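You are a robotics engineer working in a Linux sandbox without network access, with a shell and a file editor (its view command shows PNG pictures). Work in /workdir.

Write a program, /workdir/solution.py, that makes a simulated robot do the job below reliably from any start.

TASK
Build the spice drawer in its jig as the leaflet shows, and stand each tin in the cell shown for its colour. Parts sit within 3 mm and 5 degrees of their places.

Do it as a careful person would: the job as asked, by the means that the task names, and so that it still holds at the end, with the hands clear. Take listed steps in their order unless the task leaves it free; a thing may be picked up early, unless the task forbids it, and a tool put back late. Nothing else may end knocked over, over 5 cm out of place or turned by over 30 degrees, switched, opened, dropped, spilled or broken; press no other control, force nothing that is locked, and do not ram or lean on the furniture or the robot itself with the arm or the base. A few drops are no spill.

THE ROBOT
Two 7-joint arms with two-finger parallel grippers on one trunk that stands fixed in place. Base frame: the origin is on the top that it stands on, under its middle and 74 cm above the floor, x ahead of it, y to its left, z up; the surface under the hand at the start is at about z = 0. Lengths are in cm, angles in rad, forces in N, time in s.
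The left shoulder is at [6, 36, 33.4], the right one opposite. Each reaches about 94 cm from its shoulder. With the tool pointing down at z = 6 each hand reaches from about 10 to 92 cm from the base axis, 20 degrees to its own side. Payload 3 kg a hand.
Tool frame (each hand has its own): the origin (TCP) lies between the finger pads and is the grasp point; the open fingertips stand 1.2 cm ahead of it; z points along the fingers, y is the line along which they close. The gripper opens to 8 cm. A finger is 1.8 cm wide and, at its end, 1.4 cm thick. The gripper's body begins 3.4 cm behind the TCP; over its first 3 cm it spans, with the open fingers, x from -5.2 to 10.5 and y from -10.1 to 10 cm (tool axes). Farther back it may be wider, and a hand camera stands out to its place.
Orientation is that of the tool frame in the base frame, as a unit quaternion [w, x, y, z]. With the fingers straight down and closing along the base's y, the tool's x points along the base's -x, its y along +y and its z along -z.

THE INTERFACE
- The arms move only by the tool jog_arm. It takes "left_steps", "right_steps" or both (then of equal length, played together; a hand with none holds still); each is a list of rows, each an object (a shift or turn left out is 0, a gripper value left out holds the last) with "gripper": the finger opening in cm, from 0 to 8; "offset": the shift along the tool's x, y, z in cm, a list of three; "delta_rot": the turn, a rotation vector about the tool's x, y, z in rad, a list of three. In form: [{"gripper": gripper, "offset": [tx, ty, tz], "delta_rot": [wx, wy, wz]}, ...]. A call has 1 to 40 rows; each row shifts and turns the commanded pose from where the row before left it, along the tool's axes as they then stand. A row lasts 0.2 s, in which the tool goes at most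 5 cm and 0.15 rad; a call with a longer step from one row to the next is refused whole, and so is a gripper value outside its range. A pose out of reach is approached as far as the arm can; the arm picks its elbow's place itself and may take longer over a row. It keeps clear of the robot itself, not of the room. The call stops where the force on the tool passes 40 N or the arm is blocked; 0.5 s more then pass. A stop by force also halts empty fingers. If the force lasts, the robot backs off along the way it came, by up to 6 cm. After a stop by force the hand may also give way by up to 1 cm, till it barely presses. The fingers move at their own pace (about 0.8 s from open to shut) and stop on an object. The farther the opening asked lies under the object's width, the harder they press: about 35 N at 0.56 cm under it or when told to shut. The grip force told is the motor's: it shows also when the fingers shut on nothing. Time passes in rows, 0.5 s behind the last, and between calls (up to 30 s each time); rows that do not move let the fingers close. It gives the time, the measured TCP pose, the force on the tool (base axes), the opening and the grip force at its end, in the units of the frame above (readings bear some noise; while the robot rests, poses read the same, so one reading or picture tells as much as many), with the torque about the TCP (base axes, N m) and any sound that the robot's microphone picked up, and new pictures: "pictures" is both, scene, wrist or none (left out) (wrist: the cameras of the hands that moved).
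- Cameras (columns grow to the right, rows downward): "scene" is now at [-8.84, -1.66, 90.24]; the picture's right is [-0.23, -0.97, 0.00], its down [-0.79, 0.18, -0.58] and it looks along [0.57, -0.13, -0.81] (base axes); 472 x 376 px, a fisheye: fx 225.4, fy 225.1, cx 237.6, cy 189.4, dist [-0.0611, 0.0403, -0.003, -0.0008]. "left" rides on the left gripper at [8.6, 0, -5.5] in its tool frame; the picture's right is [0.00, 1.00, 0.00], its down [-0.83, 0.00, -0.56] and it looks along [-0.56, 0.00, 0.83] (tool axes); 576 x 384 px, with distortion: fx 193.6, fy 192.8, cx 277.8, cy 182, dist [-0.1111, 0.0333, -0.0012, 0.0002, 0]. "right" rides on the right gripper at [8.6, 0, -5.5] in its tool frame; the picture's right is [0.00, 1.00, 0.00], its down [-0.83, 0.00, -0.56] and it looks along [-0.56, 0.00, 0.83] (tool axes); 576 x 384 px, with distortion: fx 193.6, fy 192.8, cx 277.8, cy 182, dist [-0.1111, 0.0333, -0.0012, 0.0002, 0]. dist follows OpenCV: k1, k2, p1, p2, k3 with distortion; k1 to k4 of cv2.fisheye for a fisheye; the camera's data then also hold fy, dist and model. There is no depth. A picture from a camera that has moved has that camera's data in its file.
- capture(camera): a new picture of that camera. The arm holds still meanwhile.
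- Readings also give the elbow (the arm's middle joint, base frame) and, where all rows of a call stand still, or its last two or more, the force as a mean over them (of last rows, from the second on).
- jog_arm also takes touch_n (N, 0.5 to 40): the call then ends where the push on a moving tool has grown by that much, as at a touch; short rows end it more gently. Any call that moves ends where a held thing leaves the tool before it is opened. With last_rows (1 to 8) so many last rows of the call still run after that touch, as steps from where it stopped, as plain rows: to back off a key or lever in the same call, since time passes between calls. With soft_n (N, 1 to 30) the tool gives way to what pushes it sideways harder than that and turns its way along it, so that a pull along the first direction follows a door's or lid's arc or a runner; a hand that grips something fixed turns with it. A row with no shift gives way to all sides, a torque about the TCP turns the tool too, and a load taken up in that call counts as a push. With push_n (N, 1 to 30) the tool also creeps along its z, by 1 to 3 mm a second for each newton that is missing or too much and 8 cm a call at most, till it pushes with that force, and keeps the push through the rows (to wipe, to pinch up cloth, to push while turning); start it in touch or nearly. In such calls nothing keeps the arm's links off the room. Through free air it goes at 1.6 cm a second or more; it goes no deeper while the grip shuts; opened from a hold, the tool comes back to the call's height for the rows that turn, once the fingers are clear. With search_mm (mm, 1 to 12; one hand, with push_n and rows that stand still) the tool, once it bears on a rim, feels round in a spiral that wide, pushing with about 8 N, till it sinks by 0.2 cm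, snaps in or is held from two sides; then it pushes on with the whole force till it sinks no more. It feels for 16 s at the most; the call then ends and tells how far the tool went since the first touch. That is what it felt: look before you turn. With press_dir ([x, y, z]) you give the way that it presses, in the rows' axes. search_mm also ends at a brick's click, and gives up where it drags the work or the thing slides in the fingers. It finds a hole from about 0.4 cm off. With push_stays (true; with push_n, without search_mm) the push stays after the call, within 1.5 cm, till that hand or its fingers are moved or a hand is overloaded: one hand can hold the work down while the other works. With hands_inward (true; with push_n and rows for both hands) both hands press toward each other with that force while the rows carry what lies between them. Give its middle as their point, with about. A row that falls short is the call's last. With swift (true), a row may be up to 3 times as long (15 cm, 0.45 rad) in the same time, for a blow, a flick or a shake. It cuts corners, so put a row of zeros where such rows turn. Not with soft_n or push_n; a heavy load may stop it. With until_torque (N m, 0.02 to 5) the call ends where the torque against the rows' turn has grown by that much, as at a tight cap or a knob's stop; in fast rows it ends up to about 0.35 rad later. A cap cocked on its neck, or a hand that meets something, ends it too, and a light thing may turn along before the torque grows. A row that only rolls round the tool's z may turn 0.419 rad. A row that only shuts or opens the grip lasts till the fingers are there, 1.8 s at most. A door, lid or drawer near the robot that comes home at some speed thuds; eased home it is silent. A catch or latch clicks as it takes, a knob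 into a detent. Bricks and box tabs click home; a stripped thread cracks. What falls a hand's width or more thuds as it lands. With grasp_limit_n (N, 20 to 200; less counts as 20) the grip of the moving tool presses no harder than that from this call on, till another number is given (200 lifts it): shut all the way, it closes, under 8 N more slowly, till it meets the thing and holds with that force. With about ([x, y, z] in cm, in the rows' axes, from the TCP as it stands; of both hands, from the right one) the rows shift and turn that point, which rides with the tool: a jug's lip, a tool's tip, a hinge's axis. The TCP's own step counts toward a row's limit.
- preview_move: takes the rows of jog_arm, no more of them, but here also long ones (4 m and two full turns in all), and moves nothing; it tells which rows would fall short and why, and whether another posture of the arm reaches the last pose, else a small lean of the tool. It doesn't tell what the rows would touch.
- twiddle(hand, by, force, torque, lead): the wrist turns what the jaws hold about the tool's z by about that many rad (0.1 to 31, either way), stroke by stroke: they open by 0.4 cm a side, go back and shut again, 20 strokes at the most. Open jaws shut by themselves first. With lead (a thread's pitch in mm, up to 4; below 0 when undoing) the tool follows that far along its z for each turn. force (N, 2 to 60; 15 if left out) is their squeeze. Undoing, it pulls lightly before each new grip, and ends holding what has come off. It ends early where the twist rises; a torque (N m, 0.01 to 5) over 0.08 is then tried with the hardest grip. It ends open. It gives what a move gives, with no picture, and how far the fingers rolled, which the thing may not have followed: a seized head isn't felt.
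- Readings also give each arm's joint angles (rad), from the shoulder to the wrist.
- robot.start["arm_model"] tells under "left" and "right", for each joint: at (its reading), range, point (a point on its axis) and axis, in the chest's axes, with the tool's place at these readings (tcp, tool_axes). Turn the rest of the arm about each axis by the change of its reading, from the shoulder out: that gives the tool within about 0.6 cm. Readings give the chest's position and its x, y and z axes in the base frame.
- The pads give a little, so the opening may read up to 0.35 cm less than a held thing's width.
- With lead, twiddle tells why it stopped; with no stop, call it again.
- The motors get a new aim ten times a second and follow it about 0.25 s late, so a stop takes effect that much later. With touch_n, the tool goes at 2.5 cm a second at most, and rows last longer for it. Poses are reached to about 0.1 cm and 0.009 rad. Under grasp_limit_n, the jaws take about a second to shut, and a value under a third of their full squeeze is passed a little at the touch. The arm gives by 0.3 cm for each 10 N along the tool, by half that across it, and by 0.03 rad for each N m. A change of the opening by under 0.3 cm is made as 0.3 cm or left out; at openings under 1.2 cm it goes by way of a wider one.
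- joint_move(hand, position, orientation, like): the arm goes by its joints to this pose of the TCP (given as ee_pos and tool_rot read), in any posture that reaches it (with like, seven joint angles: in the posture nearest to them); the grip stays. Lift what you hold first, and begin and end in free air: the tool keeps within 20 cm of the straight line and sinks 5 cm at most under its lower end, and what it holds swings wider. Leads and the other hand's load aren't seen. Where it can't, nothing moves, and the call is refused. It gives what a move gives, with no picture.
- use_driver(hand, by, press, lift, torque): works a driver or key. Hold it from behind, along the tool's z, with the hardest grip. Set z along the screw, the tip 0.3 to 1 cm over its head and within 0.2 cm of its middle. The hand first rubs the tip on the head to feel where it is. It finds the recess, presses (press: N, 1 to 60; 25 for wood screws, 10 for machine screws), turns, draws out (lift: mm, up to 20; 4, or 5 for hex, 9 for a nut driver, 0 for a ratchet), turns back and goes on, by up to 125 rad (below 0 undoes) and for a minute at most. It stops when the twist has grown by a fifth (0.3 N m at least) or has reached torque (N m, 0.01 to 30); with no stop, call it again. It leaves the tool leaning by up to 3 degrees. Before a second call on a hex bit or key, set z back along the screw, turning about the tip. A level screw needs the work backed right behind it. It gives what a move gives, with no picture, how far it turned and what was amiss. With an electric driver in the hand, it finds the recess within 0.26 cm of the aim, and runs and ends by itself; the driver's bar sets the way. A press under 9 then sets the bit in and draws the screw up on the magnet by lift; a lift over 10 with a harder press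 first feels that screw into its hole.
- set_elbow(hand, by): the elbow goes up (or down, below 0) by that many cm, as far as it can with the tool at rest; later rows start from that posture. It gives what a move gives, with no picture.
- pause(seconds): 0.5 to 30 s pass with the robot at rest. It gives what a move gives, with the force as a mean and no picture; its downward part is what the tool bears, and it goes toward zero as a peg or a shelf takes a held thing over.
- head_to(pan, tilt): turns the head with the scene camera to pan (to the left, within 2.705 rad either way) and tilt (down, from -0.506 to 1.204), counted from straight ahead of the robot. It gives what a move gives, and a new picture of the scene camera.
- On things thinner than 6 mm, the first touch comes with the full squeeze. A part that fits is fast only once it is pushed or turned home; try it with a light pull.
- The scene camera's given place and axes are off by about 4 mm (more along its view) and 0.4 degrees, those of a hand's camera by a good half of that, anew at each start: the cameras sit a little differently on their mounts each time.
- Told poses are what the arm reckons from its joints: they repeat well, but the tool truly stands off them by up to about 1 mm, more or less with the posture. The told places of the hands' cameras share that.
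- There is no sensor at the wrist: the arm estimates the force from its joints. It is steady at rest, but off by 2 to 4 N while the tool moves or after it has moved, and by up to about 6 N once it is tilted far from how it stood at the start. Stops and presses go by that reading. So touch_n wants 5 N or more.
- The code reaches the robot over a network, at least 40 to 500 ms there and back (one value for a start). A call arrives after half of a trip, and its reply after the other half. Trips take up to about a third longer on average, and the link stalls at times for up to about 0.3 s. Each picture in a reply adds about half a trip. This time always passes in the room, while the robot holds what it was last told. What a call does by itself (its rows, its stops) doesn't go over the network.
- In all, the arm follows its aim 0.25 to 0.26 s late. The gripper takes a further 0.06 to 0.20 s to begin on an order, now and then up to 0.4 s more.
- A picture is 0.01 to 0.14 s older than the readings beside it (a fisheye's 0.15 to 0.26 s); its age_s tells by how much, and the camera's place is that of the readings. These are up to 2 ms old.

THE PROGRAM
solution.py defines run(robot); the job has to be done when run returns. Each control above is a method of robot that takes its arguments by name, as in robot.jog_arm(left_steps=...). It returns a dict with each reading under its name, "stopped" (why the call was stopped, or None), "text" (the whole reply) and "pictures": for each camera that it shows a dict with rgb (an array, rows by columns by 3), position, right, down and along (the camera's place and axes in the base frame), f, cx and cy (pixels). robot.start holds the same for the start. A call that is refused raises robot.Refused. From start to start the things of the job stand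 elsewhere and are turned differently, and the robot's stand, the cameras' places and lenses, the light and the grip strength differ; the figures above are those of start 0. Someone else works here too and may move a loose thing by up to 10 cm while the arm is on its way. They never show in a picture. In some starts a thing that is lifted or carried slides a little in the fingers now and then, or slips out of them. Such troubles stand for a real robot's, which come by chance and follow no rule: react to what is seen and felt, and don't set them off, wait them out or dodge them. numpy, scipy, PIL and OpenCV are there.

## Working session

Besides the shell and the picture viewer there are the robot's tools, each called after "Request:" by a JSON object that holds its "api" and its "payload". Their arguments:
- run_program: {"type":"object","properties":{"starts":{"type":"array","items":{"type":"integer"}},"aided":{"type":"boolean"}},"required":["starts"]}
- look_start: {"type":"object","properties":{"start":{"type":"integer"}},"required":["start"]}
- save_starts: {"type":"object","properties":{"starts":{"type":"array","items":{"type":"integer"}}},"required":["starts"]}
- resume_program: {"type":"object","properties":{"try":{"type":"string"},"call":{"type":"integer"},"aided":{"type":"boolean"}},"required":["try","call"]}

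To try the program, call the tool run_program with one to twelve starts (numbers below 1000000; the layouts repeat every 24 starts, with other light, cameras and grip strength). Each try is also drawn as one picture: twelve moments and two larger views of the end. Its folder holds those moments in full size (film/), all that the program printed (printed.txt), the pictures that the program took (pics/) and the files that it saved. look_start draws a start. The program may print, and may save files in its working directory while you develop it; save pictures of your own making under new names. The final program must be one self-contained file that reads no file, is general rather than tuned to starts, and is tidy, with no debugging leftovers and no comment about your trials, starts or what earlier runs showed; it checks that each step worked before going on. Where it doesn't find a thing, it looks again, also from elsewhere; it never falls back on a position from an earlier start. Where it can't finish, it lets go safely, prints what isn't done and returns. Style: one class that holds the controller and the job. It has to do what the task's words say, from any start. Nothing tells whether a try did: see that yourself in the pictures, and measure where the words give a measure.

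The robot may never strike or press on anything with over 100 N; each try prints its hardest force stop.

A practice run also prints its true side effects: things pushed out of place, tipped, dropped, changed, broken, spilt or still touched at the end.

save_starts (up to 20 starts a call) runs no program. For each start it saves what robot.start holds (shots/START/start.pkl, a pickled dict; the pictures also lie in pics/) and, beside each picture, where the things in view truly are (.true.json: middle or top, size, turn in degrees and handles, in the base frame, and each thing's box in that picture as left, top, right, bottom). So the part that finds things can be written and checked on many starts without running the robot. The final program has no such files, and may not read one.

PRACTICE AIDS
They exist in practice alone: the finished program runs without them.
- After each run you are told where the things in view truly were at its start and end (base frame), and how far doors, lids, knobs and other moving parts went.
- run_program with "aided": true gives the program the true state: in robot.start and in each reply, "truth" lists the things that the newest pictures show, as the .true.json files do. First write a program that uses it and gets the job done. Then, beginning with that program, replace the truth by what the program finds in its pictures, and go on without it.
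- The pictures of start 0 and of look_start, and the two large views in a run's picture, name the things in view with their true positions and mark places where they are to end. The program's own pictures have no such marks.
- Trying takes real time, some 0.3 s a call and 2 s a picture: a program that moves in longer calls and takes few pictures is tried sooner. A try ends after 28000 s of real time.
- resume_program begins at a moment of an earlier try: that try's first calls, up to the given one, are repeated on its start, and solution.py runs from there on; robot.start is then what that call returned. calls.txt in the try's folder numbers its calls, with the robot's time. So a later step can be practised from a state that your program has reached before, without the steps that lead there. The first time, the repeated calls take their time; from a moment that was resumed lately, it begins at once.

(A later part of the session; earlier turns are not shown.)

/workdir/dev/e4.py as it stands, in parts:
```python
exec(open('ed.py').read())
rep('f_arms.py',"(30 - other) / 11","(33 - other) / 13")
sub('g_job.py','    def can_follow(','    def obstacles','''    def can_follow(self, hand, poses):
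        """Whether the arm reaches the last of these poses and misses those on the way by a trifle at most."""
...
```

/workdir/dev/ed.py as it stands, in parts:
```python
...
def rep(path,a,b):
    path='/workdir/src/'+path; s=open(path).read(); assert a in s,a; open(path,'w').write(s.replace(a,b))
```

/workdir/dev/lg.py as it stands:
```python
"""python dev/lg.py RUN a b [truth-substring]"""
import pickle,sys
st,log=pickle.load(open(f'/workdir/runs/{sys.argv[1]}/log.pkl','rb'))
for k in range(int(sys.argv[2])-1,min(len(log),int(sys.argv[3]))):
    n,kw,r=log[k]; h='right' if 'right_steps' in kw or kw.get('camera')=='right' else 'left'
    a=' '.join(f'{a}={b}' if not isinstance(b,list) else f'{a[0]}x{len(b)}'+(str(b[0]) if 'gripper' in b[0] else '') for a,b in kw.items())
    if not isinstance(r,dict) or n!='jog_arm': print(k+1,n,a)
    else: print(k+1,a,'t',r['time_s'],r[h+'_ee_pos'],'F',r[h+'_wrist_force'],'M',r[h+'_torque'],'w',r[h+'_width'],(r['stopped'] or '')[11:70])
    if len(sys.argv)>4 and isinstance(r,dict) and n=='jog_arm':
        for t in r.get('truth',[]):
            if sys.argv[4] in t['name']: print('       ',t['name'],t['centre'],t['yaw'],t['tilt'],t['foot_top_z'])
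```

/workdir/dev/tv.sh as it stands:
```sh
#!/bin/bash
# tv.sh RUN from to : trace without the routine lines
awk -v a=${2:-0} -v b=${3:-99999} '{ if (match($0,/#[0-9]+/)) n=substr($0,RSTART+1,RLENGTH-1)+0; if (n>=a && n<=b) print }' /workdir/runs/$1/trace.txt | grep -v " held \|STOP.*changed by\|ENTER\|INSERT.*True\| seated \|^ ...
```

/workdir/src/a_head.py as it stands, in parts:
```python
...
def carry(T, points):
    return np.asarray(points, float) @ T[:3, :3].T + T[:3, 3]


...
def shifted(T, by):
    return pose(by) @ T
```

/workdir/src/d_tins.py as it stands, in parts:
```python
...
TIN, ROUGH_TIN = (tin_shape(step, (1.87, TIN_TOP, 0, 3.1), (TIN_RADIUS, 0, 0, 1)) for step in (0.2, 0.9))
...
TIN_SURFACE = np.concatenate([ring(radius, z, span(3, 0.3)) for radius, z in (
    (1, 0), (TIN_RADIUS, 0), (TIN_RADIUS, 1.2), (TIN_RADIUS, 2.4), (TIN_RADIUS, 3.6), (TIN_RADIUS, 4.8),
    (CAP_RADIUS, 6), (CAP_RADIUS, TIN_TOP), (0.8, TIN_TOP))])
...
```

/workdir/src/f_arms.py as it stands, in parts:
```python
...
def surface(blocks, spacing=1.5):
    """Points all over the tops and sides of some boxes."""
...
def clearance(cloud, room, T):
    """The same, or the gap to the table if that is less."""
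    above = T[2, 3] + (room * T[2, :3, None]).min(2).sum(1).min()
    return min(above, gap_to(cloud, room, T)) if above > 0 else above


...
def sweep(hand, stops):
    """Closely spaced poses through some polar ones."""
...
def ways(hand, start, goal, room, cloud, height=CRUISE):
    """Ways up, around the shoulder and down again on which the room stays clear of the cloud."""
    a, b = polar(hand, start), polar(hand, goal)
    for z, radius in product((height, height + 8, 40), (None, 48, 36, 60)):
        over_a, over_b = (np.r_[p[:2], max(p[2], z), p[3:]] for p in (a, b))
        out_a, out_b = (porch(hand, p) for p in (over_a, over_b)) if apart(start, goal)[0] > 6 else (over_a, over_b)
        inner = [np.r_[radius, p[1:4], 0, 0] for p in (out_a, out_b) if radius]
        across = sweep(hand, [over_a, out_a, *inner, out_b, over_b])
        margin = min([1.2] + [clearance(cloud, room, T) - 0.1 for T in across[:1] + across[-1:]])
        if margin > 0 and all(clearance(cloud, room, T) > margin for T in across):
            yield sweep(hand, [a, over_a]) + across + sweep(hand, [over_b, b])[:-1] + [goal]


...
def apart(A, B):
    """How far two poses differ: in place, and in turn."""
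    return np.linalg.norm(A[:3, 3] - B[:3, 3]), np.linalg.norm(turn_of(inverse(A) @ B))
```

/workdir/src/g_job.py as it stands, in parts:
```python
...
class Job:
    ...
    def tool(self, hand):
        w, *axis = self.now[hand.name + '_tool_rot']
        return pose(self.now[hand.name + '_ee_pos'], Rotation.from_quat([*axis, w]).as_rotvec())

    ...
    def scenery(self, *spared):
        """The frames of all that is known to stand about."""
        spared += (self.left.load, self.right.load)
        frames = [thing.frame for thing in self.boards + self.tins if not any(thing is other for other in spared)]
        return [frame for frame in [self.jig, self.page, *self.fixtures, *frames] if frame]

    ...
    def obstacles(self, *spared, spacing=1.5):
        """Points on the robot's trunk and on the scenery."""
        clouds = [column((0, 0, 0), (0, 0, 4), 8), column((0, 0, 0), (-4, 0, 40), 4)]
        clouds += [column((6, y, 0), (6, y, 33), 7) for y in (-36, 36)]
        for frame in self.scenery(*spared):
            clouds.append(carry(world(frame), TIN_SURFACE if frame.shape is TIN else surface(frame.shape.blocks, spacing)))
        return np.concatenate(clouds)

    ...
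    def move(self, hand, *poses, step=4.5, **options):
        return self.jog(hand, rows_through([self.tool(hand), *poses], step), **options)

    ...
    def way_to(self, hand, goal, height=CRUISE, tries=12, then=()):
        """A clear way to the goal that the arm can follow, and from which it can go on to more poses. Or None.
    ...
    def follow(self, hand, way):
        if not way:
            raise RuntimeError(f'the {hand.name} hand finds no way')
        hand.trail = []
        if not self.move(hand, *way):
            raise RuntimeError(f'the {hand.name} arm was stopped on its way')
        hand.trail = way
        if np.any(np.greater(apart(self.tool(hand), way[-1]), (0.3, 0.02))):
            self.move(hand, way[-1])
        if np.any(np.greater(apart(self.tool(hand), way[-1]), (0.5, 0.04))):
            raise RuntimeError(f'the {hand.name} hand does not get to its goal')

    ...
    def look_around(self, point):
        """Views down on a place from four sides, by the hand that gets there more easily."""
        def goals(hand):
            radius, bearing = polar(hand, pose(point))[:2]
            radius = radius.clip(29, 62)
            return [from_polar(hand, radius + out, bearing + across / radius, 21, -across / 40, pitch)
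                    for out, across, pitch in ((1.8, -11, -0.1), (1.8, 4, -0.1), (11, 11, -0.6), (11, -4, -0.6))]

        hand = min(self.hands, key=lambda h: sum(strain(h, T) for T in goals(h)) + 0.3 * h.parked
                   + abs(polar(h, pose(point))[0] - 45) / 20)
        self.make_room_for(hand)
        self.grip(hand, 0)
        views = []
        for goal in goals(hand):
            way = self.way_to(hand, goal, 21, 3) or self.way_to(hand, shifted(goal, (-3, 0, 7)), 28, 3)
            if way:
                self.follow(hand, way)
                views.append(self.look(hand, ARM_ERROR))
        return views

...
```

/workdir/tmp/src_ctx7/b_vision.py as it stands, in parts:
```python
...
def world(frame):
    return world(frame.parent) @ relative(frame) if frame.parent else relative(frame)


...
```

```bash
cd /workdir && cat dev/ed.py; python dev/lg.py 028_start31 640 655; python dev/lg.py 028_start31 220 246; python dev/lg.py 028_start26 312 322; dev/tv.sh 028_start26 300 330;  dev/tv.sh 028_start26 520 560
```

```text
def sub(path,a,b,new):
    path='/workdir/src/'+path; s=open(path).read(); i=s.index(a); j=s.index(b,i+1) if b else len(s)
    open(path,'w').write(s[:i]+new+s[j:])
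def rep(path,a,b):
    path='/workdir/src/'+path; s=open(path).read(); assert a in s,a; open(path,'w').write(s.replace(a,b))
640 preview_move lx18
641 lx18 t 1073.9 [29.98, 62.02, 35.0] F [0.6, -0.1, 0.6] M [-0.04, -0.05, 0.04] w 4.6 
642 preview_move rx35
643 rx1{'gripper': 5.6} t 1075.0 [29.96, -61.92, 35.05] F [-0.5, 1.6, -0.3] M [0.11, -0.09, -0.06] w 5.66 
644 rx34 t 1082.5 [15.83, 20.12, 12.03] F [0.2, 2.1, 0.0] M [0.02, -0.03, 0.03] w 5.66 
645 capture camera=right
646 preview_move rx39
647 preview_move rx23
648 rx40 t 1086.1 [15.84, 20.08, 30.66] F [-0.9, 2.0, -1.3] M [-0.13, -0.17, -0.03] w 5.66 
649 rx5 t 1087.7 [17.42, 9.22, 24.42] F [0.0, 0.8, -1.2] M [-0.07, 0.12, -0.1] w 5.66 
650 rx19 t 1089.9 [20.3, -7.27, 26.83] F [-0.1, 0.8, -1.8] M [0.09, 0.06, -0.07] w 5.66 
651 preview_move rx21
652 rx21 t 1095.7 [30.08, -61.98, 34.97] F [0.2, 2.0, -1.5] M [-0.03, 0.06, -0.01] w 5.66 
653 lx1{'gripper': 0.0} t 1096.9 [29.99, 61.97, 35.01] F [-0.6, -1.4, 1.9] M [0.01, -0.03, 0.15] w 0.0 
654 preview_move lx25
655 lx25 t 1102.6 [11.19, 5.77, 20.86] F [0.7, -0.7, 0.9] M [0.1, -0.11, 0.13] w 0.0 
220 lx13 touch_n=12 t 363.6 [38.44, 42.34, 7.73] F [-0.7, 0.2, 1.3] M [0.14, -0.12, 0.24] w 0.0 
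221 lx12 touch_n=12 t 365.8 [38.5, 42.35, 7.22] F [-0.6, 0.1, 0.8] M [0.03, -0.15, 0.07] w 0.0 row 8 (left hand): the force on the tool changed by as much
222 lx2 t 366.9 [38.48, 42.34, 10.98] F [-1.2, 0.8, -0.1] M [-0.2, -0.04, -0.14] w 0.0 
223 lx1{'gripper': 0.0} t 367.7 [38.5, 42.35, 10.99] F [-1.4, 0.5, -0.5] M [-0.17, -0.05, -0.14] w 0.0 
224 preview_move lx13
225 lx13 t 371.0 [38.43, 11.69, 12.3] F [0.5, 1.3, 0.5] M [-0.11, 0.22, 0.03] w 0.0 
226 lx13 touch_n=12 t 374.2 [38.6, 11.77, 7.76] F [-0.2, -0.1, 0.3] M [-0.16, 0.12, 0.23] w 0.0 
227 lx12 touch_n=12 t 376.1 [38.58, 11.76, 7.34] F [0.4, -1.0, 1.2] M [0.05, 0.1, 0.06] w 0.0 row 7 (left hand): the force on the tool passed its limit a
228 lx2 t 377.6 [38.54, 11.74, 10.88] F [-0.3, 0.5, 0.0] M [-0.11, -0.02, -0.16] w 0.0 
229 lx1{'gripper': 2.5999999999999996} t 378.8 [38.55, 11.73, 10.87] F [-0.3, 0.6, 0.0] M [-0.12, -0.02, -0.15] w 2.61 
230 preview_move lx19
231 lx19 t 383.3 [37.46, 55.9, 9.67] F [-1.8, 0.3, 1.6] M [-0.1, -0.23, 0.25] w 2.61 
232 capture camera=left
233 lx1 t 384.5 [38.01, 55.83, 7.51] F [-0.5, 0.6, 1.7] M [-0.09, -0.08, 0.16] w 2.61 
234 lx5 touch_n=10 t 386.1 [38.04, 55.97, 5.14] F [-0.2, 0.0, 1.0] M [0.04, -0.14, 0.1] w 2.61 
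235 lx1{'gripper': 0.0} t 387.3 [38.04, 55.94, 5.14] F [0.2, -1.4, 1.1] M [-0.01, -0.07, 0.22] w 1.21 
236 capture camera=left
237 lx5 t 389.3 [38.01, 55.98, 12.11] F [0.4, 0.1, -1.5] M [-0.07, 0.05, 0.02] w 1.21 
238 preview_move lx12
239 lx22 t 394.6 [47.44, 34.02, 11.69] F [0.6, 0.7, 0.7] M [-0.05, 0.05, -0.01] w 1.21 
240 capture camera=left
241 lx2 t 395.8 [47.46, 27.01, 11.75] F [-0.9, 0.1, -0.3] M [-0.08, 0.11, 0.09] w 1.21 
242 capture camera=left
243 lx5 t 398.8 [47.44, 26.94, 10.95] F [1.4, -0.6, 0.0] M [0.03, 0.12, 0.2] w 1.21 
244 capture camera=left
245 lx17 touch_n=15 t 402.9 [47.45, 27.18, 10.56] F [-0.4, 2.9, -0.9] M [-0.2, -0.1, 0.1] w 1.17 row 11 (left hand): the force on the tool changed by as muc
246 lx9 t 405.3 [47.41, 27.16, 13.98] F [0.2, 0.3, -2.0] M [-0.09, -0.03, -0.23] w 1.17 
312 lx2 t 501.3 [38.67, -8.41, 10.98] F [0.0, -0.7, -0.2] M [0.08, 0.1, -0.03] w 0.0 
313 lx1{'gripper': 2.0} t 502.3 [38.68, -8.42, 10.97] F [0.1, -0.9, 0.0] M [0.08, 0.12, -0.03] w 2.0 
314 preview_move lx21
315 lx21 t 507.3 [37.58, 39.53, 8.08] F [1.4, -0.3, 1.1] M [-0.18, 0.17, 0.1] w 2.0 
316 capture camera=left
317 lx1 t 508.3 [37.64, 39.57, 5.88] F [0.9, -0.2, 1.3] M [0.0, 0.09, 0.24] w 2.0 
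318 lx5 touch_n=10 t 509.9 [37.65, 39.51, 3.55] F [1.9, 0.5, 1.8] M [-0.23, 0.06, 0.25] w 2.0 
319 lx1{'gripper': 0.0} t 510.9 [37.54, 39.53, 3.58] F [1.5, 2.0, 1.6] M [-0.26, 0.32, 0.0] w 0.54 row 1 (left hand): the force on the tool passed its limit a
320 capture camera=left
321 lx6 t 512.9 [37.54, 39.61, 12.0] F [0.4, -0.2, -0.2] M [-0.05, -0.13, 0.08] w 0.59 
322 preview_move lx14
 #300 PUT BACK [37.7 39.51 0.57] T long di [37.6, 39.6, 2.4] y0.0 t0 [0.6, 4.2]
#316 == rear long racked [37.65 39.61 0.55] [0. -0.01 -0.02 0.82 0. -0.34] share 0.87 T long di [37.6, 39.6, 2.4] y0.0 t0 [0.6, 4.2]
 #319 STOP stopped in row 1 (left hand): the force on the tool passed its limit at 40 N (the readings are from after the [37.54, 39.53, 3.58] [1.5, 2.0, 1.6]
#521 == short 3 racked [32.97 47.1 0.69] [-0.07 0.03 0. 0.01 -0. -0.09] share 0.57 T short d [33.0, 46.9, 2.4] y0.0 t0 [0.6, 4.2]
 #529 slip True [-0.15 -0.1 -0.01] tcp [42.64 9.88 9.93] 
 #531 slip True [-0.15 0. 0.] tcp [42.75 9.88 9.29] 
 #533 slip True [-0.15 0. -0.01] tcp [42.71 9.88 8.07] 
 #538 INSERT short 3 (0, 0) False
#538 TROUBLE the short 3 does not go into its slots merit 0.61
 #545 PUT BACK [32.94 46.93 0.66] T short d [32.9, 47.1, 2.4] y0.0 t0 [0.6, 4.2]
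```

```bash
cd /workdir/dev && python - <<'E'
from ed import *
rep('f_arms.py','''        margin = min([1.2] + [clearance(cloud, room, T) - 0.1 for T in across[:1] + across[-1:]])
        if margin > 0 and all(clearance(cloud, room, T) > margin for T in across):
            yield sweep(hand, [a, over_a]) + across + sweep(hand, [over_b, b])[:-1] + [goal]
''','''        down = sweep(hand, [over_b, b])[:-1] + [goal]
        margin = min([1.2] + [clearance(cloud, room, T) - 0.1 for T in across[:1] + across[-1:]])
        if margin > 0 and all(clearance(cloud, room, T) > gap for part, gap in ((down, 0), (across, margin)) for T in part):
            yield sweep(hand, [a, over_a]) + across + down
''')
rep('g_job.py','''        """Points on the robot's trunk and on the scenery."""''','''        """Points on the robot's trunk and on the scenery; the leaflet gets a wide berth."""''')
rep('g_job.py','''            clouds.append(carry(world(frame), TIN_SURFACE if frame.shape is TIN else surface(frame.shape.blocks, spacing)))
''','''            blocks = frame.shape.blocks + ((-1, 1) if frame is self.page else 0)
            clouds.append(carry(world(frame), TIN_SURFACE if frame.shape is TIN else surface(blocks, spacing)))
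''')
rep('g_job.py','''        if np.any(np.greater(apart(self.tool(hand), way[-1]), (0.3, 0.02))):
            self.move(hand, way[-1])
''','''        shift, turn = apart(self.tool(hand), way[-1])
        if shift < 3 and (shift > 0.3 or turn > 0.02):
            self.move(hand, way[-1])
''')
rep('g_job.py','''            way = self.way_to(hand, goal, 21, 3) or self.way_to(hand, shifted(goal, (-3, 0, 7)), 28, 3)
            if way:
''','''            options = (self.way_to(hand, shifted(goal, by), 21, 3) for by in ((0, 0, 0), (-3, 0, 7), (-9, 0, 2)))
            if way := next(filter(None, options), None):
''')
E
cd .. && ./mk.sh dev/spy.py
```

```text
(no output)
```

Request:
{"api": "run_program", "payload": {"starts": [48,49,50,51,52,53,54,55,56,57,58,59]}}

```text
start 48: the program ran to its end; ended at 1058 s after 519 calls; force stops 0; side effects: none; picture: runs/029_start48/film.png
truly, at the start (base frame, cm): drawer side middle [37.1, 38.5, 3.2], turned 0.0 degrees; drawer side middle [37.1, 42.2, 3.2], turned 0.0 degrees; drawer back middle [37.5, 45.9, 3.2], turned 0.0 degrees; long divider middle [37.5, 49.6, 2.4], turned 0.0 degrees; long divider middle [37.5, 53.3, 2.4], turned 0.0 degrees; short divider middle [29.0, 57.0, 2.4], turned 0.0 degrees; short divider middle [29.0, 60.7, 2.4], turned 0.0 degrees; short divider middle [45.9, 57.0, 2.4], turned 0.0 degrees; short divider middle [45.9, 60.7, 2.4], turned 0.0 degrees; paprika tin middle [32.3, -7.1, 3.5], turned -70.0 degrees; sage tin middle [9.0, -9.4, 3.5], turned 18.0 degrees; turmeric tin middle [13.5, 5.2, 3.5], turned 129.0 degrees; pepper tin middle [22.1, -30.0, 3.5], turned -4.0 degrees; mace tin middle [36.5, -25.0, 3.5], turned 90.0 degrees; juniper tin middle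 [37.3, -18.2, 3.5], turned 11.0 degrees; salt tin middle [16.0, 21.6, 3.5], turned 71.0 degrees
truly, at the end (base frame, cm): drawer side middle [39.5, 32.3, 3.4], turned 0.0 degrees; drawer side middle [39.5, 1.7, 3.4], turned 0.0 degrees; drawer back middle [47.5, 16.9, 3.4], turned -90.0 degrees; long divider middle [41.1, 17.0, 2.6], turned -90.0 degrees; long divider middle [35.1, 17.0, 2.6], turned -90.0 degrees; short divider middle [40.6, 20.0, 2.6], turned 0.0 degrees; short divider middle [40.5, 26.0, 2.6], turned 0.0 degrees; short divider middle [40.6, 8.0, 2.6], turned 0.0 degrees; short divider middle [40.6, 14.0, 2.6], turned 0.0 degrees; paprika tin middle [44.1, 29.1, 4.3], turned -20.0 degrees; sage tin middle [44.2, 23.0, 4.3], turned 128.0 degrees; turmeric tin middle [44.3, 17.0, 4.3], turned 120.0 degrees; pepper tin middle [44.1, 11.0, 4.3], turned 116.0 degrees; mace tin middle [44.2, 5.1, 4.3], turned 121.0 degrees; juniper tin middle [38.2, 29.1, 4.3], turned 40.0 degrees; salt tin middle [38.3, 22.9, 4.3], turned 41.0 degrees
END|9|10|cpu 81|

start 49: the program ran to its end; ended at 1136 s after 693 calls; force stops 0; side effects: none; picture: runs/029_start49/film.png
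truly, at the start (base frame, cm): drawer side middle [37.1, 28.5, 3.2], turned 0.0 degrees; drawer side middle [37.1, 32.2, 3.2], turned 0.0 degrees; drawer back middle [37.5, 35.9, 3.2], turned 0.0 degrees; long divider middle [37.5, 39.6, 2.4], turned 0.0 degrees; long divider middle [37.5, 43.3, 2.4], turned 0.0 degrees; short divider middle [29.0, 47.0, 2.4], turned 0.0 degrees; short divider middle [29.0, 50.7, 2.4], turned 0.0 degrees; short divider middle [45.9, 47.0, 2.4], turned 0.0 degrees; short divider middle [45.9, 50.7, 2.4], turned 0.0 degrees; paprika tin middle [20.1, -41.9, 3.5], turned 85.0 degrees; sage tin middle [15.9, -25.6, 3.5], turned -27.0 degrees; turmeric tin middle [24.8, -21.4, 3.5], turned -140.0 degrees; pepper tin middle [8.2, -10.8, 3.5], turned -40.0 degrees; mace tin middle [47.9, -21.3, 3.5], turned -63.0 degrees; juniper tin middle [33.1, -36.3, 3.5], turned -25.0 degrees; salt tin middle [40.1, -19.5, 3.5], turned -18.0 degrees
truly, at the end (base frame, cm): drawer side middle [39.6, 22.3, 3.4], turned 0.0 degrees; drawer side middle [39.5, -8.3, 3.4], turned 0.0 degrees; drawer back middle [47.6, 6.9, 3.4], turned -90.0 degrees; long divider middle [41.2, 6.9, 2.6], turned -90.0 degrees; long divider middle [35.2, 6.9, 2.6], turned -90.0 degrees; short divider middle [40.7, 9.9, 2.6], turned 0.0 degrees; short divider middle [32.1, 50.7, 2.4], turned 0.0 degrees; short divider middle [40.7, -2.1, 2.6], turned 0.0 degrees; short divider middle [40.7, 3.9, 2.6], turned 0.0 degrees; paprika tin middle [20.1, -41.9, 3.5], turned 85.0 degrees; sage tin middle [15.9, -25.6, 3.5], turned -27.0 degrees; turmeric tin middle [24.8, -21.4, 3.5], turned -140.0 degrees; pepper tin middle [8.2, -10.8, 3.5], turned -40.0 degrees; mace tin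 middle [47.9, -21.3, 3.5], turned -63.0 degrees; juniper tin middle [33.1, -36.3, 3.5], turned -25.0 degrees; salt tin middle [40.1, -19.5, 3.5], turned -18.0 degrees
END|8|0|cpu 198||#54 all tins are found|#222 rear long does not go into its s|#412 short 4 has slipped out of the f|#544 short 4 is not found|#691 short 4 is not found

start 50: the program ran to its end; ended at 1143 s after 663 calls; force stops 0; side effects: none; picture: runs/029_start50/film.png
truly, at the start (base frame, cm): drawer side middle [37.1, 28.5, 3.2], turned 0.0 degrees; drawer side middle [37.1, 32.2, 3.2], turned 0.0 degrees; drawer back middle [37.5, 35.9, 3.2], turned 0.0 degrees; long divider middle [37.5, 39.6, 2.4], turned 0.0 degrees; long divider middle [37.5, 43.3, 2.4], turned 0.0 degrees; short divider middle [29.0, 47.0, 2.4], turned 0.0 degrees; short divider middle [29.0, 50.7, 2.4], turned 0.0 degrees; short divider middle [45.9, 47.0, 2.4], turned 0.0 degrees; short divider middle [45.9, 50.7, 2.4], turned 0.0 degrees; paprika tin middle [28.0, -36.7, 3.5], turned -134.0 degrees; sage tin middle [59.5, -24.4, 3.5], turned -97.0 degrees; turmeric tin middle [18.9, -12.3, 3.5], turned -73.0 degrees; pepper tin middle [20.2, -4.6, 3.5], turned -21.0 degrees; mace tin middle [42.9, -44.6, 3.5], turned -119.0 degrees; juniper tin middle [40.0, -19.8, 3.5], turned 16.0 degrees; salt tin middle [20.0, 12.7, 3.5], turned 116.0 degrees
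truly, at the end (base frame, cm): drawer side middle [39.7, 22.3, 3.4], turned 0.0 degrees; drawer side middle [39.6, -8.3, 3.4], turned 0.0 degrees; drawer back middle [47.6, 7.0, 3.4], turned -90.0 degrees; long divider middle [41.4, 7.0, 2.6], turned -90.0 degrees; long divider middle [35.4, 7.0, 2.6], turned -90.0 degrees; short divider middle [40.8, 10.0, 2.6], turned 0.0 degrees; short divider middle [40.8, 16.0, 2.6], turned 0.0 degrees; short divider middle [40.8, -2.0, 2.6], turned 0.0 degrees; short divider middle [40.8, 4.0, 2.6], turned 0.0 degrees; paprika tin middle [44.3, 19.0, 4.3], turned 46.0 degrees; sage tin middle [44.3, 13.1, 4.3], turned -56.0 degrees; turmeric tin middle [44.3, 7.0, 4.3], turned -63.0 degrees; pepper tin middle [44.3, 0.9, 4.3], turned -41.0 degrees; mace tin middle [44.3, -4.9, 4.3], turned -70.0 degrees; juniper tin middle [38.3, 19.1, 4.3], turned 56.0 degrees; salt tin middle [38.3, 13.1, 4.3], turned -148.0 degrees
END|9|10|cpu 96||#279 short 3 has slipped out of the f|#373 short 3 does not go into its slo

start 51: the program ran to its end; ended at 923 s after 511 calls; force stops 2, the hardest at 40 N; side effects: none; picture: runs/029_start51/film.png
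truly, at the start (base frame, cm): drawer side middle [37.1, 38.5, 3.2], turned 0.0 degrees; drawer side middle [37.1, 42.2, 3.2], turned 0.0 degrees; drawer back middle [37.5, 45.9, 3.2], turned 0.0 degrees; long divider middle [37.5, 49.6, 2.4], turned 0.0 degrees; long divider middle [37.5, 53.3, 2.4], turned 0.0 degrees; short divider middle [29.0, 57.0, 2.4], turned 0.0 degrees; short divider middle [29.0, 60.7, 2.4], turned 0.0 degrees; short divider middle [45.9, 57.0, 2.4], turned 0.0 degrees; short divider middle [45.9, 60.7, 2.4], turned 0.0 degrees; paprika tin middle [45.0, -23.8, 3.5], turned -83.0 degrees; sage tin middle [34.3, -33.7, 3.5], turned -7.0 degrees; turmeric tin middle [15.3, -22.8, 3.5], turned 59.0 degrees; pepper tin middle [10.6, 13.7, 3.5], turned -29.0 degrees; mace tin middle [46.2, -12.4, 3.5], turned -100.0 degrees; juniper tin middle [61.2, -13.9, 3.5], turned 146.0 degrees; salt tin middle [26.4, -5.6, 3.5], turned -109.0 degrees
truly, at the end (base frame, cm): drawer side middle [39.6, 32.3, 3.4], turned 0.0 degrees; drawer side middle [39.7, 1.7, 3.4], turned 0.0 degrees; drawer back middle [47.6, 17.0, 3.4], turned -90.0 degrees; long divider middle [41.3, 17.0, 2.6], turned -90.0 degrees; long divider middle [35.3, 17.0, 2.6], turned -90.0 degrees; short divider middle [40.7, 20.0, 2.6], turned 0.0 degrees; short divider middle [40.7, 25.9, 2.6], turned 0.0 degrees; short divider middle [40.7, 8.0, 2.6], turned 0.0 degrees; short divider middle [40.7, 14.0, 2.6], turned 0.0 degrees; paprika tin middle [44.1, 29.0, 4.3], turned -33.0 degrees; sage tin middle [44.2, 23.1, 4.3], turned 133.0 degrees; turmeric tin middle [44.2, 16.9, 4.3], turned 178.0 degrees; pepper tin middle [44.2, 10.9, 4.3], turned -59.0 degrees; mace tin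 middle [44.2, 5.2, 4.3], turned -80.0 degrees; juniper tin middle [38.2, 29.1, 4.3], turned -154.0 degrees; salt tin middle [38.2, 23.0, 4.3], turned -100.0 degrees
END|9|10|cpu 84|

start 52: the program ran to its end; ended at 1007 s after 608 calls; force stops 1, the hardest at 40 N; side effects: none; picture: runs/029_start52/film.png
truly, at the start (base frame, cm): drawer side middle [37.1, 28.5, 3.2], turned 0.0 degrees; drawer side middle [37.1, 32.2, 3.2], turned 0.0 degrees; drawer back middle [37.5, 35.9, 3.2], turned 0.0 degrees; long divider middle [37.5, 39.6, 2.4], turned 0.0 degrees; long divider middle [37.5, 43.3, 2.4], turned 0.0 degrees; short divider middle [29.0, 47.0, 2.4], turned 0.0 degrees; short divider middle [29.0, 50.7, 2.4], turned 0.0 degrees; short divider middle [45.9, 47.0, 2.4], turned 0.0 degrees; short divider middle [45.9, 50.7, 2.4], turned 0.0 degrees; paprika tin middle [43.0, -38.4, 3.5], turned 115.0 degrees; sage tin middle [7.8, -14.3, 3.5], turned 70.0 degrees; turmeric tin middle [19.9, 13.0, 3.5], turned -162.0 degrees; pepper tin middle [43.1, -27.4, 3.5], turned -135.0 degrees; mace tin middle [31.5, -27.2, 3.5], turned 11.0 degrees; juniper tin middle [23.1, -28.5, 3.5], turned 91.0 degrees; salt tin middle [52.0, -32.1, 3.5], turned 9.0 degrees
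truly, at the end (base frame, cm): drawer side middle [39.7, 22.3, 3.4], turned 0.0 degrees; drawer side middle [39.5, -8.3, 3.4], turned 0.0 degrees; drawer back middle [47.6, 6.9, 3.4], turned -90.0 degrees; long divider middle [41.3, 6.9, 2.6], turned -90.0 degrees; long divider middle [35.3, 6.9, 2.6], turned -90.0 degrees; short divider middle [40.7, 9.9, 2.6], turned 0.0 degrees; short divider middle [40.8, 15.9, 2.6], turned 0.0 degrees; short divider middle [40.6, -2.1, 2.6], turned 0.0 degrees; short divider middle [40.7, 3.9, 2.6], turned 0.0 degrees; paprika tin middle [44.3, 19.0, 4.3], turned 175.0 degrees; sage tin middle [44.2, 13.0, 4.3], turned 129.0 degrees; turmeric tin middle [44.2, 6.9, 4.3], turned -83.0 degrees; pepper tin middle [44.3, 0.9, 4.3], turned -106.0 degrees; mace tin middle [44.3, -5.1, 4.3], turned 60.0 degrees; juniper tin middle [38.5, 19.1, 4.3], turned 138.0 degrees; salt tin middle [38.4, 13.0, 4.3], turned 50.0 degrees
END|9|10|cpu 104||#476 tin 8 has slipped out of the fin|#508 tin 8 lies on the table and may

start 53: the program ran to its end; ended at 1142 s after 655 calls; force stops 0; side effects: none; picture: runs/029_start53/film.png
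truly, at the start (base frame, cm): drawer side middle [37.1, 23.5, 3.2], turned 0.0 degrees; drawer side middle [37.1, 27.2, 3.2], turned 0.0 degrees; drawer back middle [37.5, 30.9, 3.2], turned 0.0 degrees; long divider middle [37.5, 34.6, 2.4], turned 0.0 degrees; long divider middle [37.5, 38.3, 2.4], turned 0.0 degrees; short divider middle [29.0, 42.0, 2.4], turned 0.0 degrees; short divider middle [29.0, 45.7, 2.4], turned 0.0 degrees; short divider middle [45.9, 42.0, 2.4], turned 0.0 degrees; short divider middle [45.9, 45.7, 2.4], turned 0.0 degrees; paprika tin middle [24.6, -23.5, 3.5], turned 174.0 degrees; sage tin middle [50.2, -25.2, 3.5], turned -146.0 degrees; turmeric tin middle [18.3, -37.5, 3.5], turned -5.0 degrees; pepper tin middle [7.1, -12.6, 3.5], turned -89.0 degrees; mace tin middle [25.2, -36.3, 3.5], turned -158.0 degrees; juniper tin middle [40.1, -43.1, 3.5], turned 139.0 degrees; salt tin middle [38.9, -19.9, 3.5], turned -80.0 degrees
truly, at the end (base frame, cm): drawer side middle [39.6, 17.3, 3.4], turned 0.0 degrees; drawer side middle [39.5, -13.3, 3.4], turned 0.0 degrees; drawer back middle [47.6, 1.9, 3.4], turned -90.0 degrees; long divider middle [41.2, 1.9, 2.6], turned -90.0 degrees; long divider middle [35.2, 1.9, 2.6], turned -90.0 degrees; short divider middle [40.7, 4.9, 2.6], turned 0.0 degrees; short divider middle [40.7, 10.9, 2.6], turned 0.0 degrees; short divider middle [40.6, -7.1, 2.6], turned 0.0 degrees; short divider middle [40.7, -1.1, 2.6], turned 0.0 degrees; paprika tin middle [44.3, 14.1, 4.3], turned 134.0 degrees; sage tin middle [44.2, 8.0, 4.3], turned -124.0 degrees; turmeric tin middle [44.3, 1.8, 4.3], turned 171.0 degrees; pepper tin middle [44.3, -4.1, 4.3], turned 21.0 degrees; mace tin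 middle [44.2, -10.0, 4.3], turned -131.0 degrees; juniper tin middle [38.3, 14.0, 4.3], turned -145.0 degrees; salt tin middle [38.3, 7.9, 4.3], turned -49.0 degrees
END|9|10|cpu 127||#174 front long has slipped out of th|#403 tin 2 has slipped out of the fin|#519 tin 6 has slipped out of the fin|#575 tin 8 has slipped out of the fin

start 54: the program ran to its end; ended at 923 s after 536 calls; force stops 0; side effects: none; picture: runs/029_start54/film.png
truly, at the start (base frame, cm): drawer side middle [37.1, 18.5, 3.2], turned 0.0 degrees; drawer side middle [37.1, 22.2, 3.2], turned 0.0 degrees; drawer back middle [37.5, 25.9, 3.2], turned 0.0 degrees; long divider middle [37.5, 29.6, 2.4], turned 0.0 degrees; long divider middle [37.5, 33.3, 2.4], turned 0.0 degrees; short divider middle [29.0, 37.0, 2.4], turned 0.0 degrees; short divider middle [29.0, 40.7, 2.4], turned 0.0 degrees; short divider middle [45.9, 37.0, 2.4], turned 0.0 degrees; short divider middle [45.9, 40.7, 2.4], turned 0.0 degrees; paprika tin middle [37.5, -55.6, 3.5], turned 14.0 degrees; sage tin middle [48.4, -52.8, 3.5], turned 61.0 degrees; turmeric tin middle [9.8, -10.8, 3.5], turned 91.0 degrees; pepper tin middle [41.3, -32.2, 3.5], turned -156.0 degrees; mace tin middle [22.1, -47.5, 3.5], turned 97.0 degrees; juniper tin middle [20.7, -30.0, 3.5], turned -160.0 degrees; salt tin middle [29.1, -25.1, 3.5], turned -96.0 degrees
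truly, at the end (base frame, cm): drawer side middle [39.6, 12.4, 3.4], turned 0.0 degrees; drawer side middle [39.5, -18.3, 3.4], turned 0.0 degrees; drawer back middle [47.5, -3.0, 3.4], turned -90.0 degrees; long divider middle [41.2, -3.0, 2.6], turned -90.0 degrees; long divider middle [35.2, -2.9, 2.6], turned -90.0 degrees; short divider middle [40.6, 0.1, 2.6], turned 0.0 degrees; short divider middle [40.6, 6.1, 2.6], turned 0.0 degrees; short divider middle [40.6, -12.0, 2.6], turned 0.0 degrees; short divider middle [40.6, -5.9, 2.6], turned 0.0 degrees; paprika tin middle [44.2, 9.1, 4.3], turned 93.0 degrees; sage tin middle [44.2, 3.1, 4.3], turned 121.0 degrees; turmeric tin middle [44.2, -3.0, 4.3], turned 161.0 degrees; pepper tin middle [44.3, -9.0, 4.3], turned -126.0 degrees; mace tin middle [44.3, -14.9, 4.3], turned 67.0 degrees; juniper tin middle [38.2, 9.2, 4.3], turned 120.0 degrees; salt tin middle [38.2, 3.1, 4.3], turned -135.0 degrees
END|9|10|cpu 85|

start 55: the program ran to its end; ended at 1257 s after 649 calls; force stops 0; side effects: none; picture: runs/029_start55/film.png
truly, at the start (base frame, cm): drawer side middle [37.1, 48.5, 3.2], turned 0.0 degrees; drawer side middle [37.1, 52.2, 3.2], turned 0.0 degrees; drawer back middle [37.5, 55.9, 3.2], turned 0.0 degrees; long divider middle [37.5, 59.6, 2.4], turned 0.0 degrees; long divider middle [37.5, 63.3, 2.4], turned 0.0 degrees; short divider middle [29.0, 67.0, 2.4], turned 0.0 degrees; short divider middle [29.0, 70.7, 2.4], turned 0.0 degrees; short divider middle [45.9, 67.0, 2.4], turned 0.0 degrees; short divider middle [45.9, 70.7, 2.4], turned 0.0 degrees; paprika tin middle [5.3, 13.3, 3.5], turned 154.0 degrees; sage tin middle [15.9, 20.1, 3.5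], turned -121.0 degrees; turmeric tin middle [40.0, 3.4, 3.5], turned -106.0 degrees; pepper tin middle [30.7, -3.4, 3.5], turned -117.0 degrees; mace tin middle [39.3, -9.5, 3.5], turned -112.0 degrees; juniper tin middle [46.9, -22.3, 3.5], turned -55.0 degrees; salt tin middle [25.1, -21.3, 3.5], turned 122.0 degrees
truly, at the end (base frame, cm): drawer side middle [39.5, 42.3, 3.4], turned 0.0 degrees; drawer side middle [39.5, 11.7, 3.4], turned 0.0 degrees; drawer back middle [47.5, 27.0, 3.4], turned -90.0 degrees; long divider middle [41.1, 27.1, 2.6], turned -90.0 degrees; long divider middle [35.1, 27.1, 2.6], turned -90.0 degrees; short divider middle [40.6, 30.1, 2.6], turned 0.0 degrees; short divider middle [40.6, 36.0, 2.6], turned 0.0 degrees; short divider middle [40.6, 18.1, 2.6], turned 0.0 degrees; short divider middle [40.6, 24.1, 2.6], turned 0.0 degrees; paprika tin middle [44.1, 38.9, 4.3], turned 133.0 degrees; sage tin middle [44.2, 32.9, 4.3], turned -152.0 degrees; turmeric tin middle [44.2, 27.0, 4.3], turned -76.0 degrees; pepper tin middle [44.1, 21.0, 4.3], turned -82.0 degrees; mace tin middle [44.1, 15.1, 4.3], turned -92.0 degrees; juniper tin middle [38.1, 39.0, 4.3], turned 6.0 degrees; salt tin middle [38.1, 33.0, 4.3], turned 132.0 degrees
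END|9|10|cpu 137||#267 short 3 has slipped out of the f|#438 tin 4 is not where it stood|#552 tin 8 is not where it stood

start 56: the program ran to its end; ended at 1270 s after 773 calls; force stops 0; side effects: none; picture: runs/029_start56/film.png
truly, at the start (base frame, cm): drawer side middle [32.1, 28.5, 3.2], turned 0.0 degrees; drawer side middle [32.1, 32.2, 3.2], turned 0.0 degrees; drawer back middle [32.5, 35.9, 3.2], turned 0.0 degrees; long divider middle [32.5, 39.6, 2.4], turned 0.0 degrees; long divider middle [32.5, 43.3, 2.4], turned 0.0 degrees; short divider middle [24.0, 47.0, 2.4], turned 0.0 degrees; short divider middle [24.0, 50.7, 2.4], turned 0.0 degrees; short divider middle [40.9, 47.0, 2.4], turned 0.0 degrees; short divider middle [40.9, 50.7, 2.4], turned 0.0 degrees; paprika tin middle [29.7, -40.1, 3.5], turned -147.0 degrees; sage tin middle [32.3, -26.2, 3.5], turned -134.0 degrees; turmeric tin middle [23.9, -17.5, 3.5], turned -119.0 degrees; pepper tin middle [43.1, -41.6, 3.5], turned -125.0 degrees; mace tin middle [4.9, -22.8, 3.5], turned 28.0 degrees; juniper tin middle [52.3, -26.1, 3.5], turned 46.0 degrees; salt tin middle [14.3, 0.4, 3.5], turned -86.0 degrees
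truly, at the end (base frame, cm): drawer side middle [34.6, 22.3, 3.4], turned 0.0 degrees; drawer side middle [34.5, -8.3, 3.4], turned 0.0 degrees; drawer back middle [42.5, 7.0, 3.4], turned -90.0 degrees; long divider middle [36.2, 6.9, 2.6], turned -90.0 degrees; long divider middle [30.2, 6.9, 2.6], turned -90.0 degrees; short divider middle [35.7, 9.9, 2.6], turned 0.0 degrees; short divider middle [35.7, 15.9, 2.6], turned 0.0 degrees; short divider middle [35.7, -2.1, 2.6], turned 0.0 degrees; short divider middle [35.7, 3.9, 2.6], turned 0.0 degrees; paprika tin middle [39.4, 19.1, 4.3], turned -177.0 degrees; sage tin middle [39.2, 13.0, 4.3], turned -84.0 degrees; turmeric tin middle [39.3, 7.0, 4.3], turned -89.0 degrees; pepper tin middle [39.2, 0.9, 4.3], turned -65.0 degrees; mace tin middle [39.3, -5.1, 4.3], turned 138.0 degrees; juniper tin middle [33.2, 19.1, 4.3], turned 109.0 degrees; salt tin middle [33.2, 13.0, 4.3], turned -56.0 degrees
END|9|10|cpu 137||#74 left side has slipped out of the|#110 left side has slipped out of the|#224 back has slipped out of the fing|#494 short 4 does not go into its slo|#648 tin 6 has slipped out of the fin

start 57: the program ran to its end; ended at 960 s after 538 calls; force stops 0; side effects: none; picture: runs/029_start57/film.png
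truly, at the start (base frame, cm): drawer side middle [37.1, 23.5, 3.2], turned 0.0 degrees; drawer side middle [37.1, 27.2, 3.2], turned 0.0 degrees; drawer back middle [37.5, 30.9, 3.2], turned 0.0 degrees; long divider middle [37.5, 34.6, 2.4], turned 0.0 degrees; long divider middle [37.5, 38.3, 2.4], turned 0.0 degrees; short divider middle [29.0, 42.0, 2.4], turned 0.0 degrees; short divider middle [29.0, 45.7, 2.4], turned 0.0 degrees; short divider middle [45.9, 42.0, 2.4], turned 0.0 degrees; short divider middle [45.9, 45.7, 2.4], turned 0.0 degrees; paprika tin middle [21.8, -43.1, 3.5], turned 75.0 degrees; sage tin middle [38.8, -44.0, 3.5], turned 175.0 degrees; turmeric tin middle [11.9, -2.2, 3.5], turned -164.0 degrees; pepper tin middle [36.3, -22.7, 3.5], turned 73.0 degrees; mace tin middle [51.9, -41.9, 3.5], turned 167.0 degrees; juniper tin middle [56.6, -24.1, 3.5], turned 125.0 degrees; salt tin middle [16.4, -25.1, 3.5], turned 135.0 degrees
truly, at the end (base frame, cm): drawer side middle [39.7, 17.3, 3.4], turned 0.0 degrees; drawer side middle [39.7, -13.3, 3.4], turned 0.0 degrees; drawer back middle [47.6, 2.0, 3.4], turned -90.0 degrees; long divider middle [41.3, 2.0, 2.6], turned -90.0 degrees; long divider middle [35.3, 2.0, 2.6], turned -90.0 degrees; short divider middle [40.7, 5.0, 2.6], turned 0.0 degrees; short divider middle [40.8, 11.0, 2.6], turned 0.0 degrees; short divider middle [40.8, -7.0, 2.6], turned 0.0 degrees; short divider middle [40.8, -1.0, 2.6], turned 0.0 degrees; paprika tin middle [44.2, 14.0, 4.3], turned -85.0 degrees; sage tin middle [44.3, 8.0, 4.3], turned -125.0 degrees; turmeric tin middle [44.3, 2.1, 4.3], turned -124.0 degrees; pepper tin middle [44.2, -4.0, 4.3], turned 92.0 degrees; mace tin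 middle [44.3, -10.0, 4.3], turned -153.0 degrees; juniper tin middle [38.3, 14.2, 4.3], turned 125.0 degrees; salt tin middle [38.4, 8.1, 4.3], turned -14.0 degrees
END|9|10|cpu 85||#446 left hand does not get to its go

start 58: the program ran to its end; ended at 1317 s after 1003 calls; force stops 0; side effects: none; picture: runs/029_start58/film.png
truly, at the start (base frame, cm): drawer side middle [37.1, 28.5, 3.2], turned 0.0 degrees; drawer side middle [37.1, 32.2, 3.2], turned 0.0 degrees; drawer back middle [37.5, 35.9, 3.2], turned 0.0 degrees; long divider middle [37.5, 39.6, 2.4], turned 0.0 degrees; long divider middle [37.5, 43.3, 2.4], turned 0.0 degrees; short divider middle [29.0, 47.0, 2.4], turned 0.0 degrees; short divider middle [29.0, 50.7, 2.4], turned 0.0 degrees; short divider middle [45.9, 47.0, 2.4], turned 0.0 degrees; short divider middle [45.9, 50.7, 2.4], turned 0.0 degrees; paprika tin middle [16.7, -5.0, 3.5], turned 65.0 degrees; sage tin middle [32.8, -18.0, 3.5], turned 70.0 degrees; turmeric tin middle [28.6, -28.0, 3.5], turned 130.0 degrees; pepper tin middle [54.1, -35.3, 3.5], turned 65.0 degrees; mace tin middle [40.3, -25.3, 3.5], turned -84.0 degrees; juniper tin middle [53.7, -25.1, 3.5], turned -30.0 degrees; salt tin middle [18.5, 9.1, 3.5], turned 61.0 degrees
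truly, at the end (base frame, cm): drawer side middle [39.5, 22.3, 3.4], turned 0.0 degrees; drawer side middle [39.5, -8.3, 3.4], turned 0.0 degrees; drawer back middle [47.5, 6.9, 3.4], turned -90.0 degrees; long divider middle [41.2, 7.0, 2.6], turned -90.0 degrees; long divider middle [35.2, 7.0, 2.6], turned -90.0 degrees; short divider middle [40.6, 10.0, 2.6], turned 0.0 degrees; short divider middle [40.6, 15.9, 2.6], turned 0.0 degrees; short divider middle [40.6, -2.0, 2.6], turned 0.0 degrees; short divider middle [40.6, 4.0, 2.6], turned 0.0 degrees; paprika tin middle [44.1, 19.0, 4.3], turned 116.0 degrees; sage tin middle [44.1, 13.0, 4.3], turned 100.0 degrees; turmeric tin middle [44.0, 6.9, 4.3], turned 50.0 degrees; pepper tin middle [23.5, -32.2, 2.3], turned 80.0 degrees; mace tin middle [40.3, -25.3, 3.5], turned -84.0 degrees; juniper tin middle [53.7, -25.1, 3.5], turned -30.0 degrees; salt tin middle [18.5, 9.1, 3.5], turned 61.0 degrees
END|9|3|cpu 155||#290 short 3 has slipped out of the f|#495 tin 4 has slipped out of the fin|#522 tin 4 lies on the table and may |#542 tin 4 has slipped out of the fin|#572 tin 4 lies on the table and may |#575 left hand does not get to its go|#600 tin 4 has slipped out of the fin|#679 tin 4 lies on the table and may |#715 left hand finds no way|#751 left hand finds no way|#787 left hand finds no way|#823 left hand finds no way

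start 59: the program ran to its end; ended at 988 s after 665 calls; force stops 0; side effects: none; picture: runs/029_start59/film.png
truly, at the start (base frame, cm): drawer side middle [37.1, 38.5, 3.2], turned 0.0 degrees; drawer side middle [37.1, 42.2, 3.2], turned 0.0 degrees; drawer back middle [37.5, 45.9, 3.2], turned 0.0 degrees; long divider middle [37.5, 49.6, 2.4], turned 0.0 degrees; long divider middle [37.5, 53.3, 2.4], turned 0.0 degrees; short divider middle [29.0, 57.0, 2.4], turned 0.0 degrees; short divider middle [29.0, 60.7, 2.4], turned 0.0 degrees; short divider middle [45.9, 57.0, 2.4], turned 0.0 degrees; short divider middle [45.9, 60.7, 2.4], turned 0.0 degrees; paprika tin middle [12.4, 10.4, 3.5], turned 30.0 degrees; sage tin middle [48.4, -22.2, 3.5], turned -117.0 degrees; turmeric tin middle [13.0, -0.3, 3.5], turned -130.0 degrees; pepper tin middle [38.1, -9.9, 3.5], turned -149.0 degrees; mace tin middle [35.6, -17.9, 3.5], turned 109.0 degrees; juniper tin middle [42.3, -35.9, 3.5], turned -142.0 degrees; salt tin middle [26.4, -17.0, 3.5], turned -161.0 degrees
truly, at the end (base frame, cm): drawer side middle [39.5, 32.3, 3.4], turned 0.0 degrees; drawer side middle [39.5, 1.7, 3.4], turned 0.0 degrees; drawer back middle [47.5, 16.9, 3.4], turned -90.0 degrees; long divider middle [41.2, 17.0, 2.6], turned -90.0 degrees; long divider middle [35.2, 17.0, 2.6], turned -90.0 degrees; short divider middle [40.6, 20.0, 2.6], turned 0.0 degrees; short divider middle [40.6, 26.0, 2.6], turned 0.0 degrees; short divider middle [40.6, 8.0, 2.6], turned -1.0 degrees; short divider middle [40.6, 14.0, 2.6], turned -1.0 degrees; paprika tin middle [44.2, 29.0, 4.3], turned 49.0 degrees; sage tin middle [44.0, 23.0, 4.3], turned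 -84.0 degrees; turmeric tin middle [44.1, 17.0, 4.3], turned -140.0 degrees; pepper tin middle [44.1, 11.0, 4.3], turned -130.0 degrees; mace tin middle [44.1, 5.0, 4.3], turned 129.0 degrees; juniper tin middle [38.2, 29.1, 4.3], turned -81.0 degrees; salt tin middle [38.3, 23.1, 4.3], turned 139.0 degrees
END|9|10|cpu 128||#300 short 4 has slipped out of the f
```

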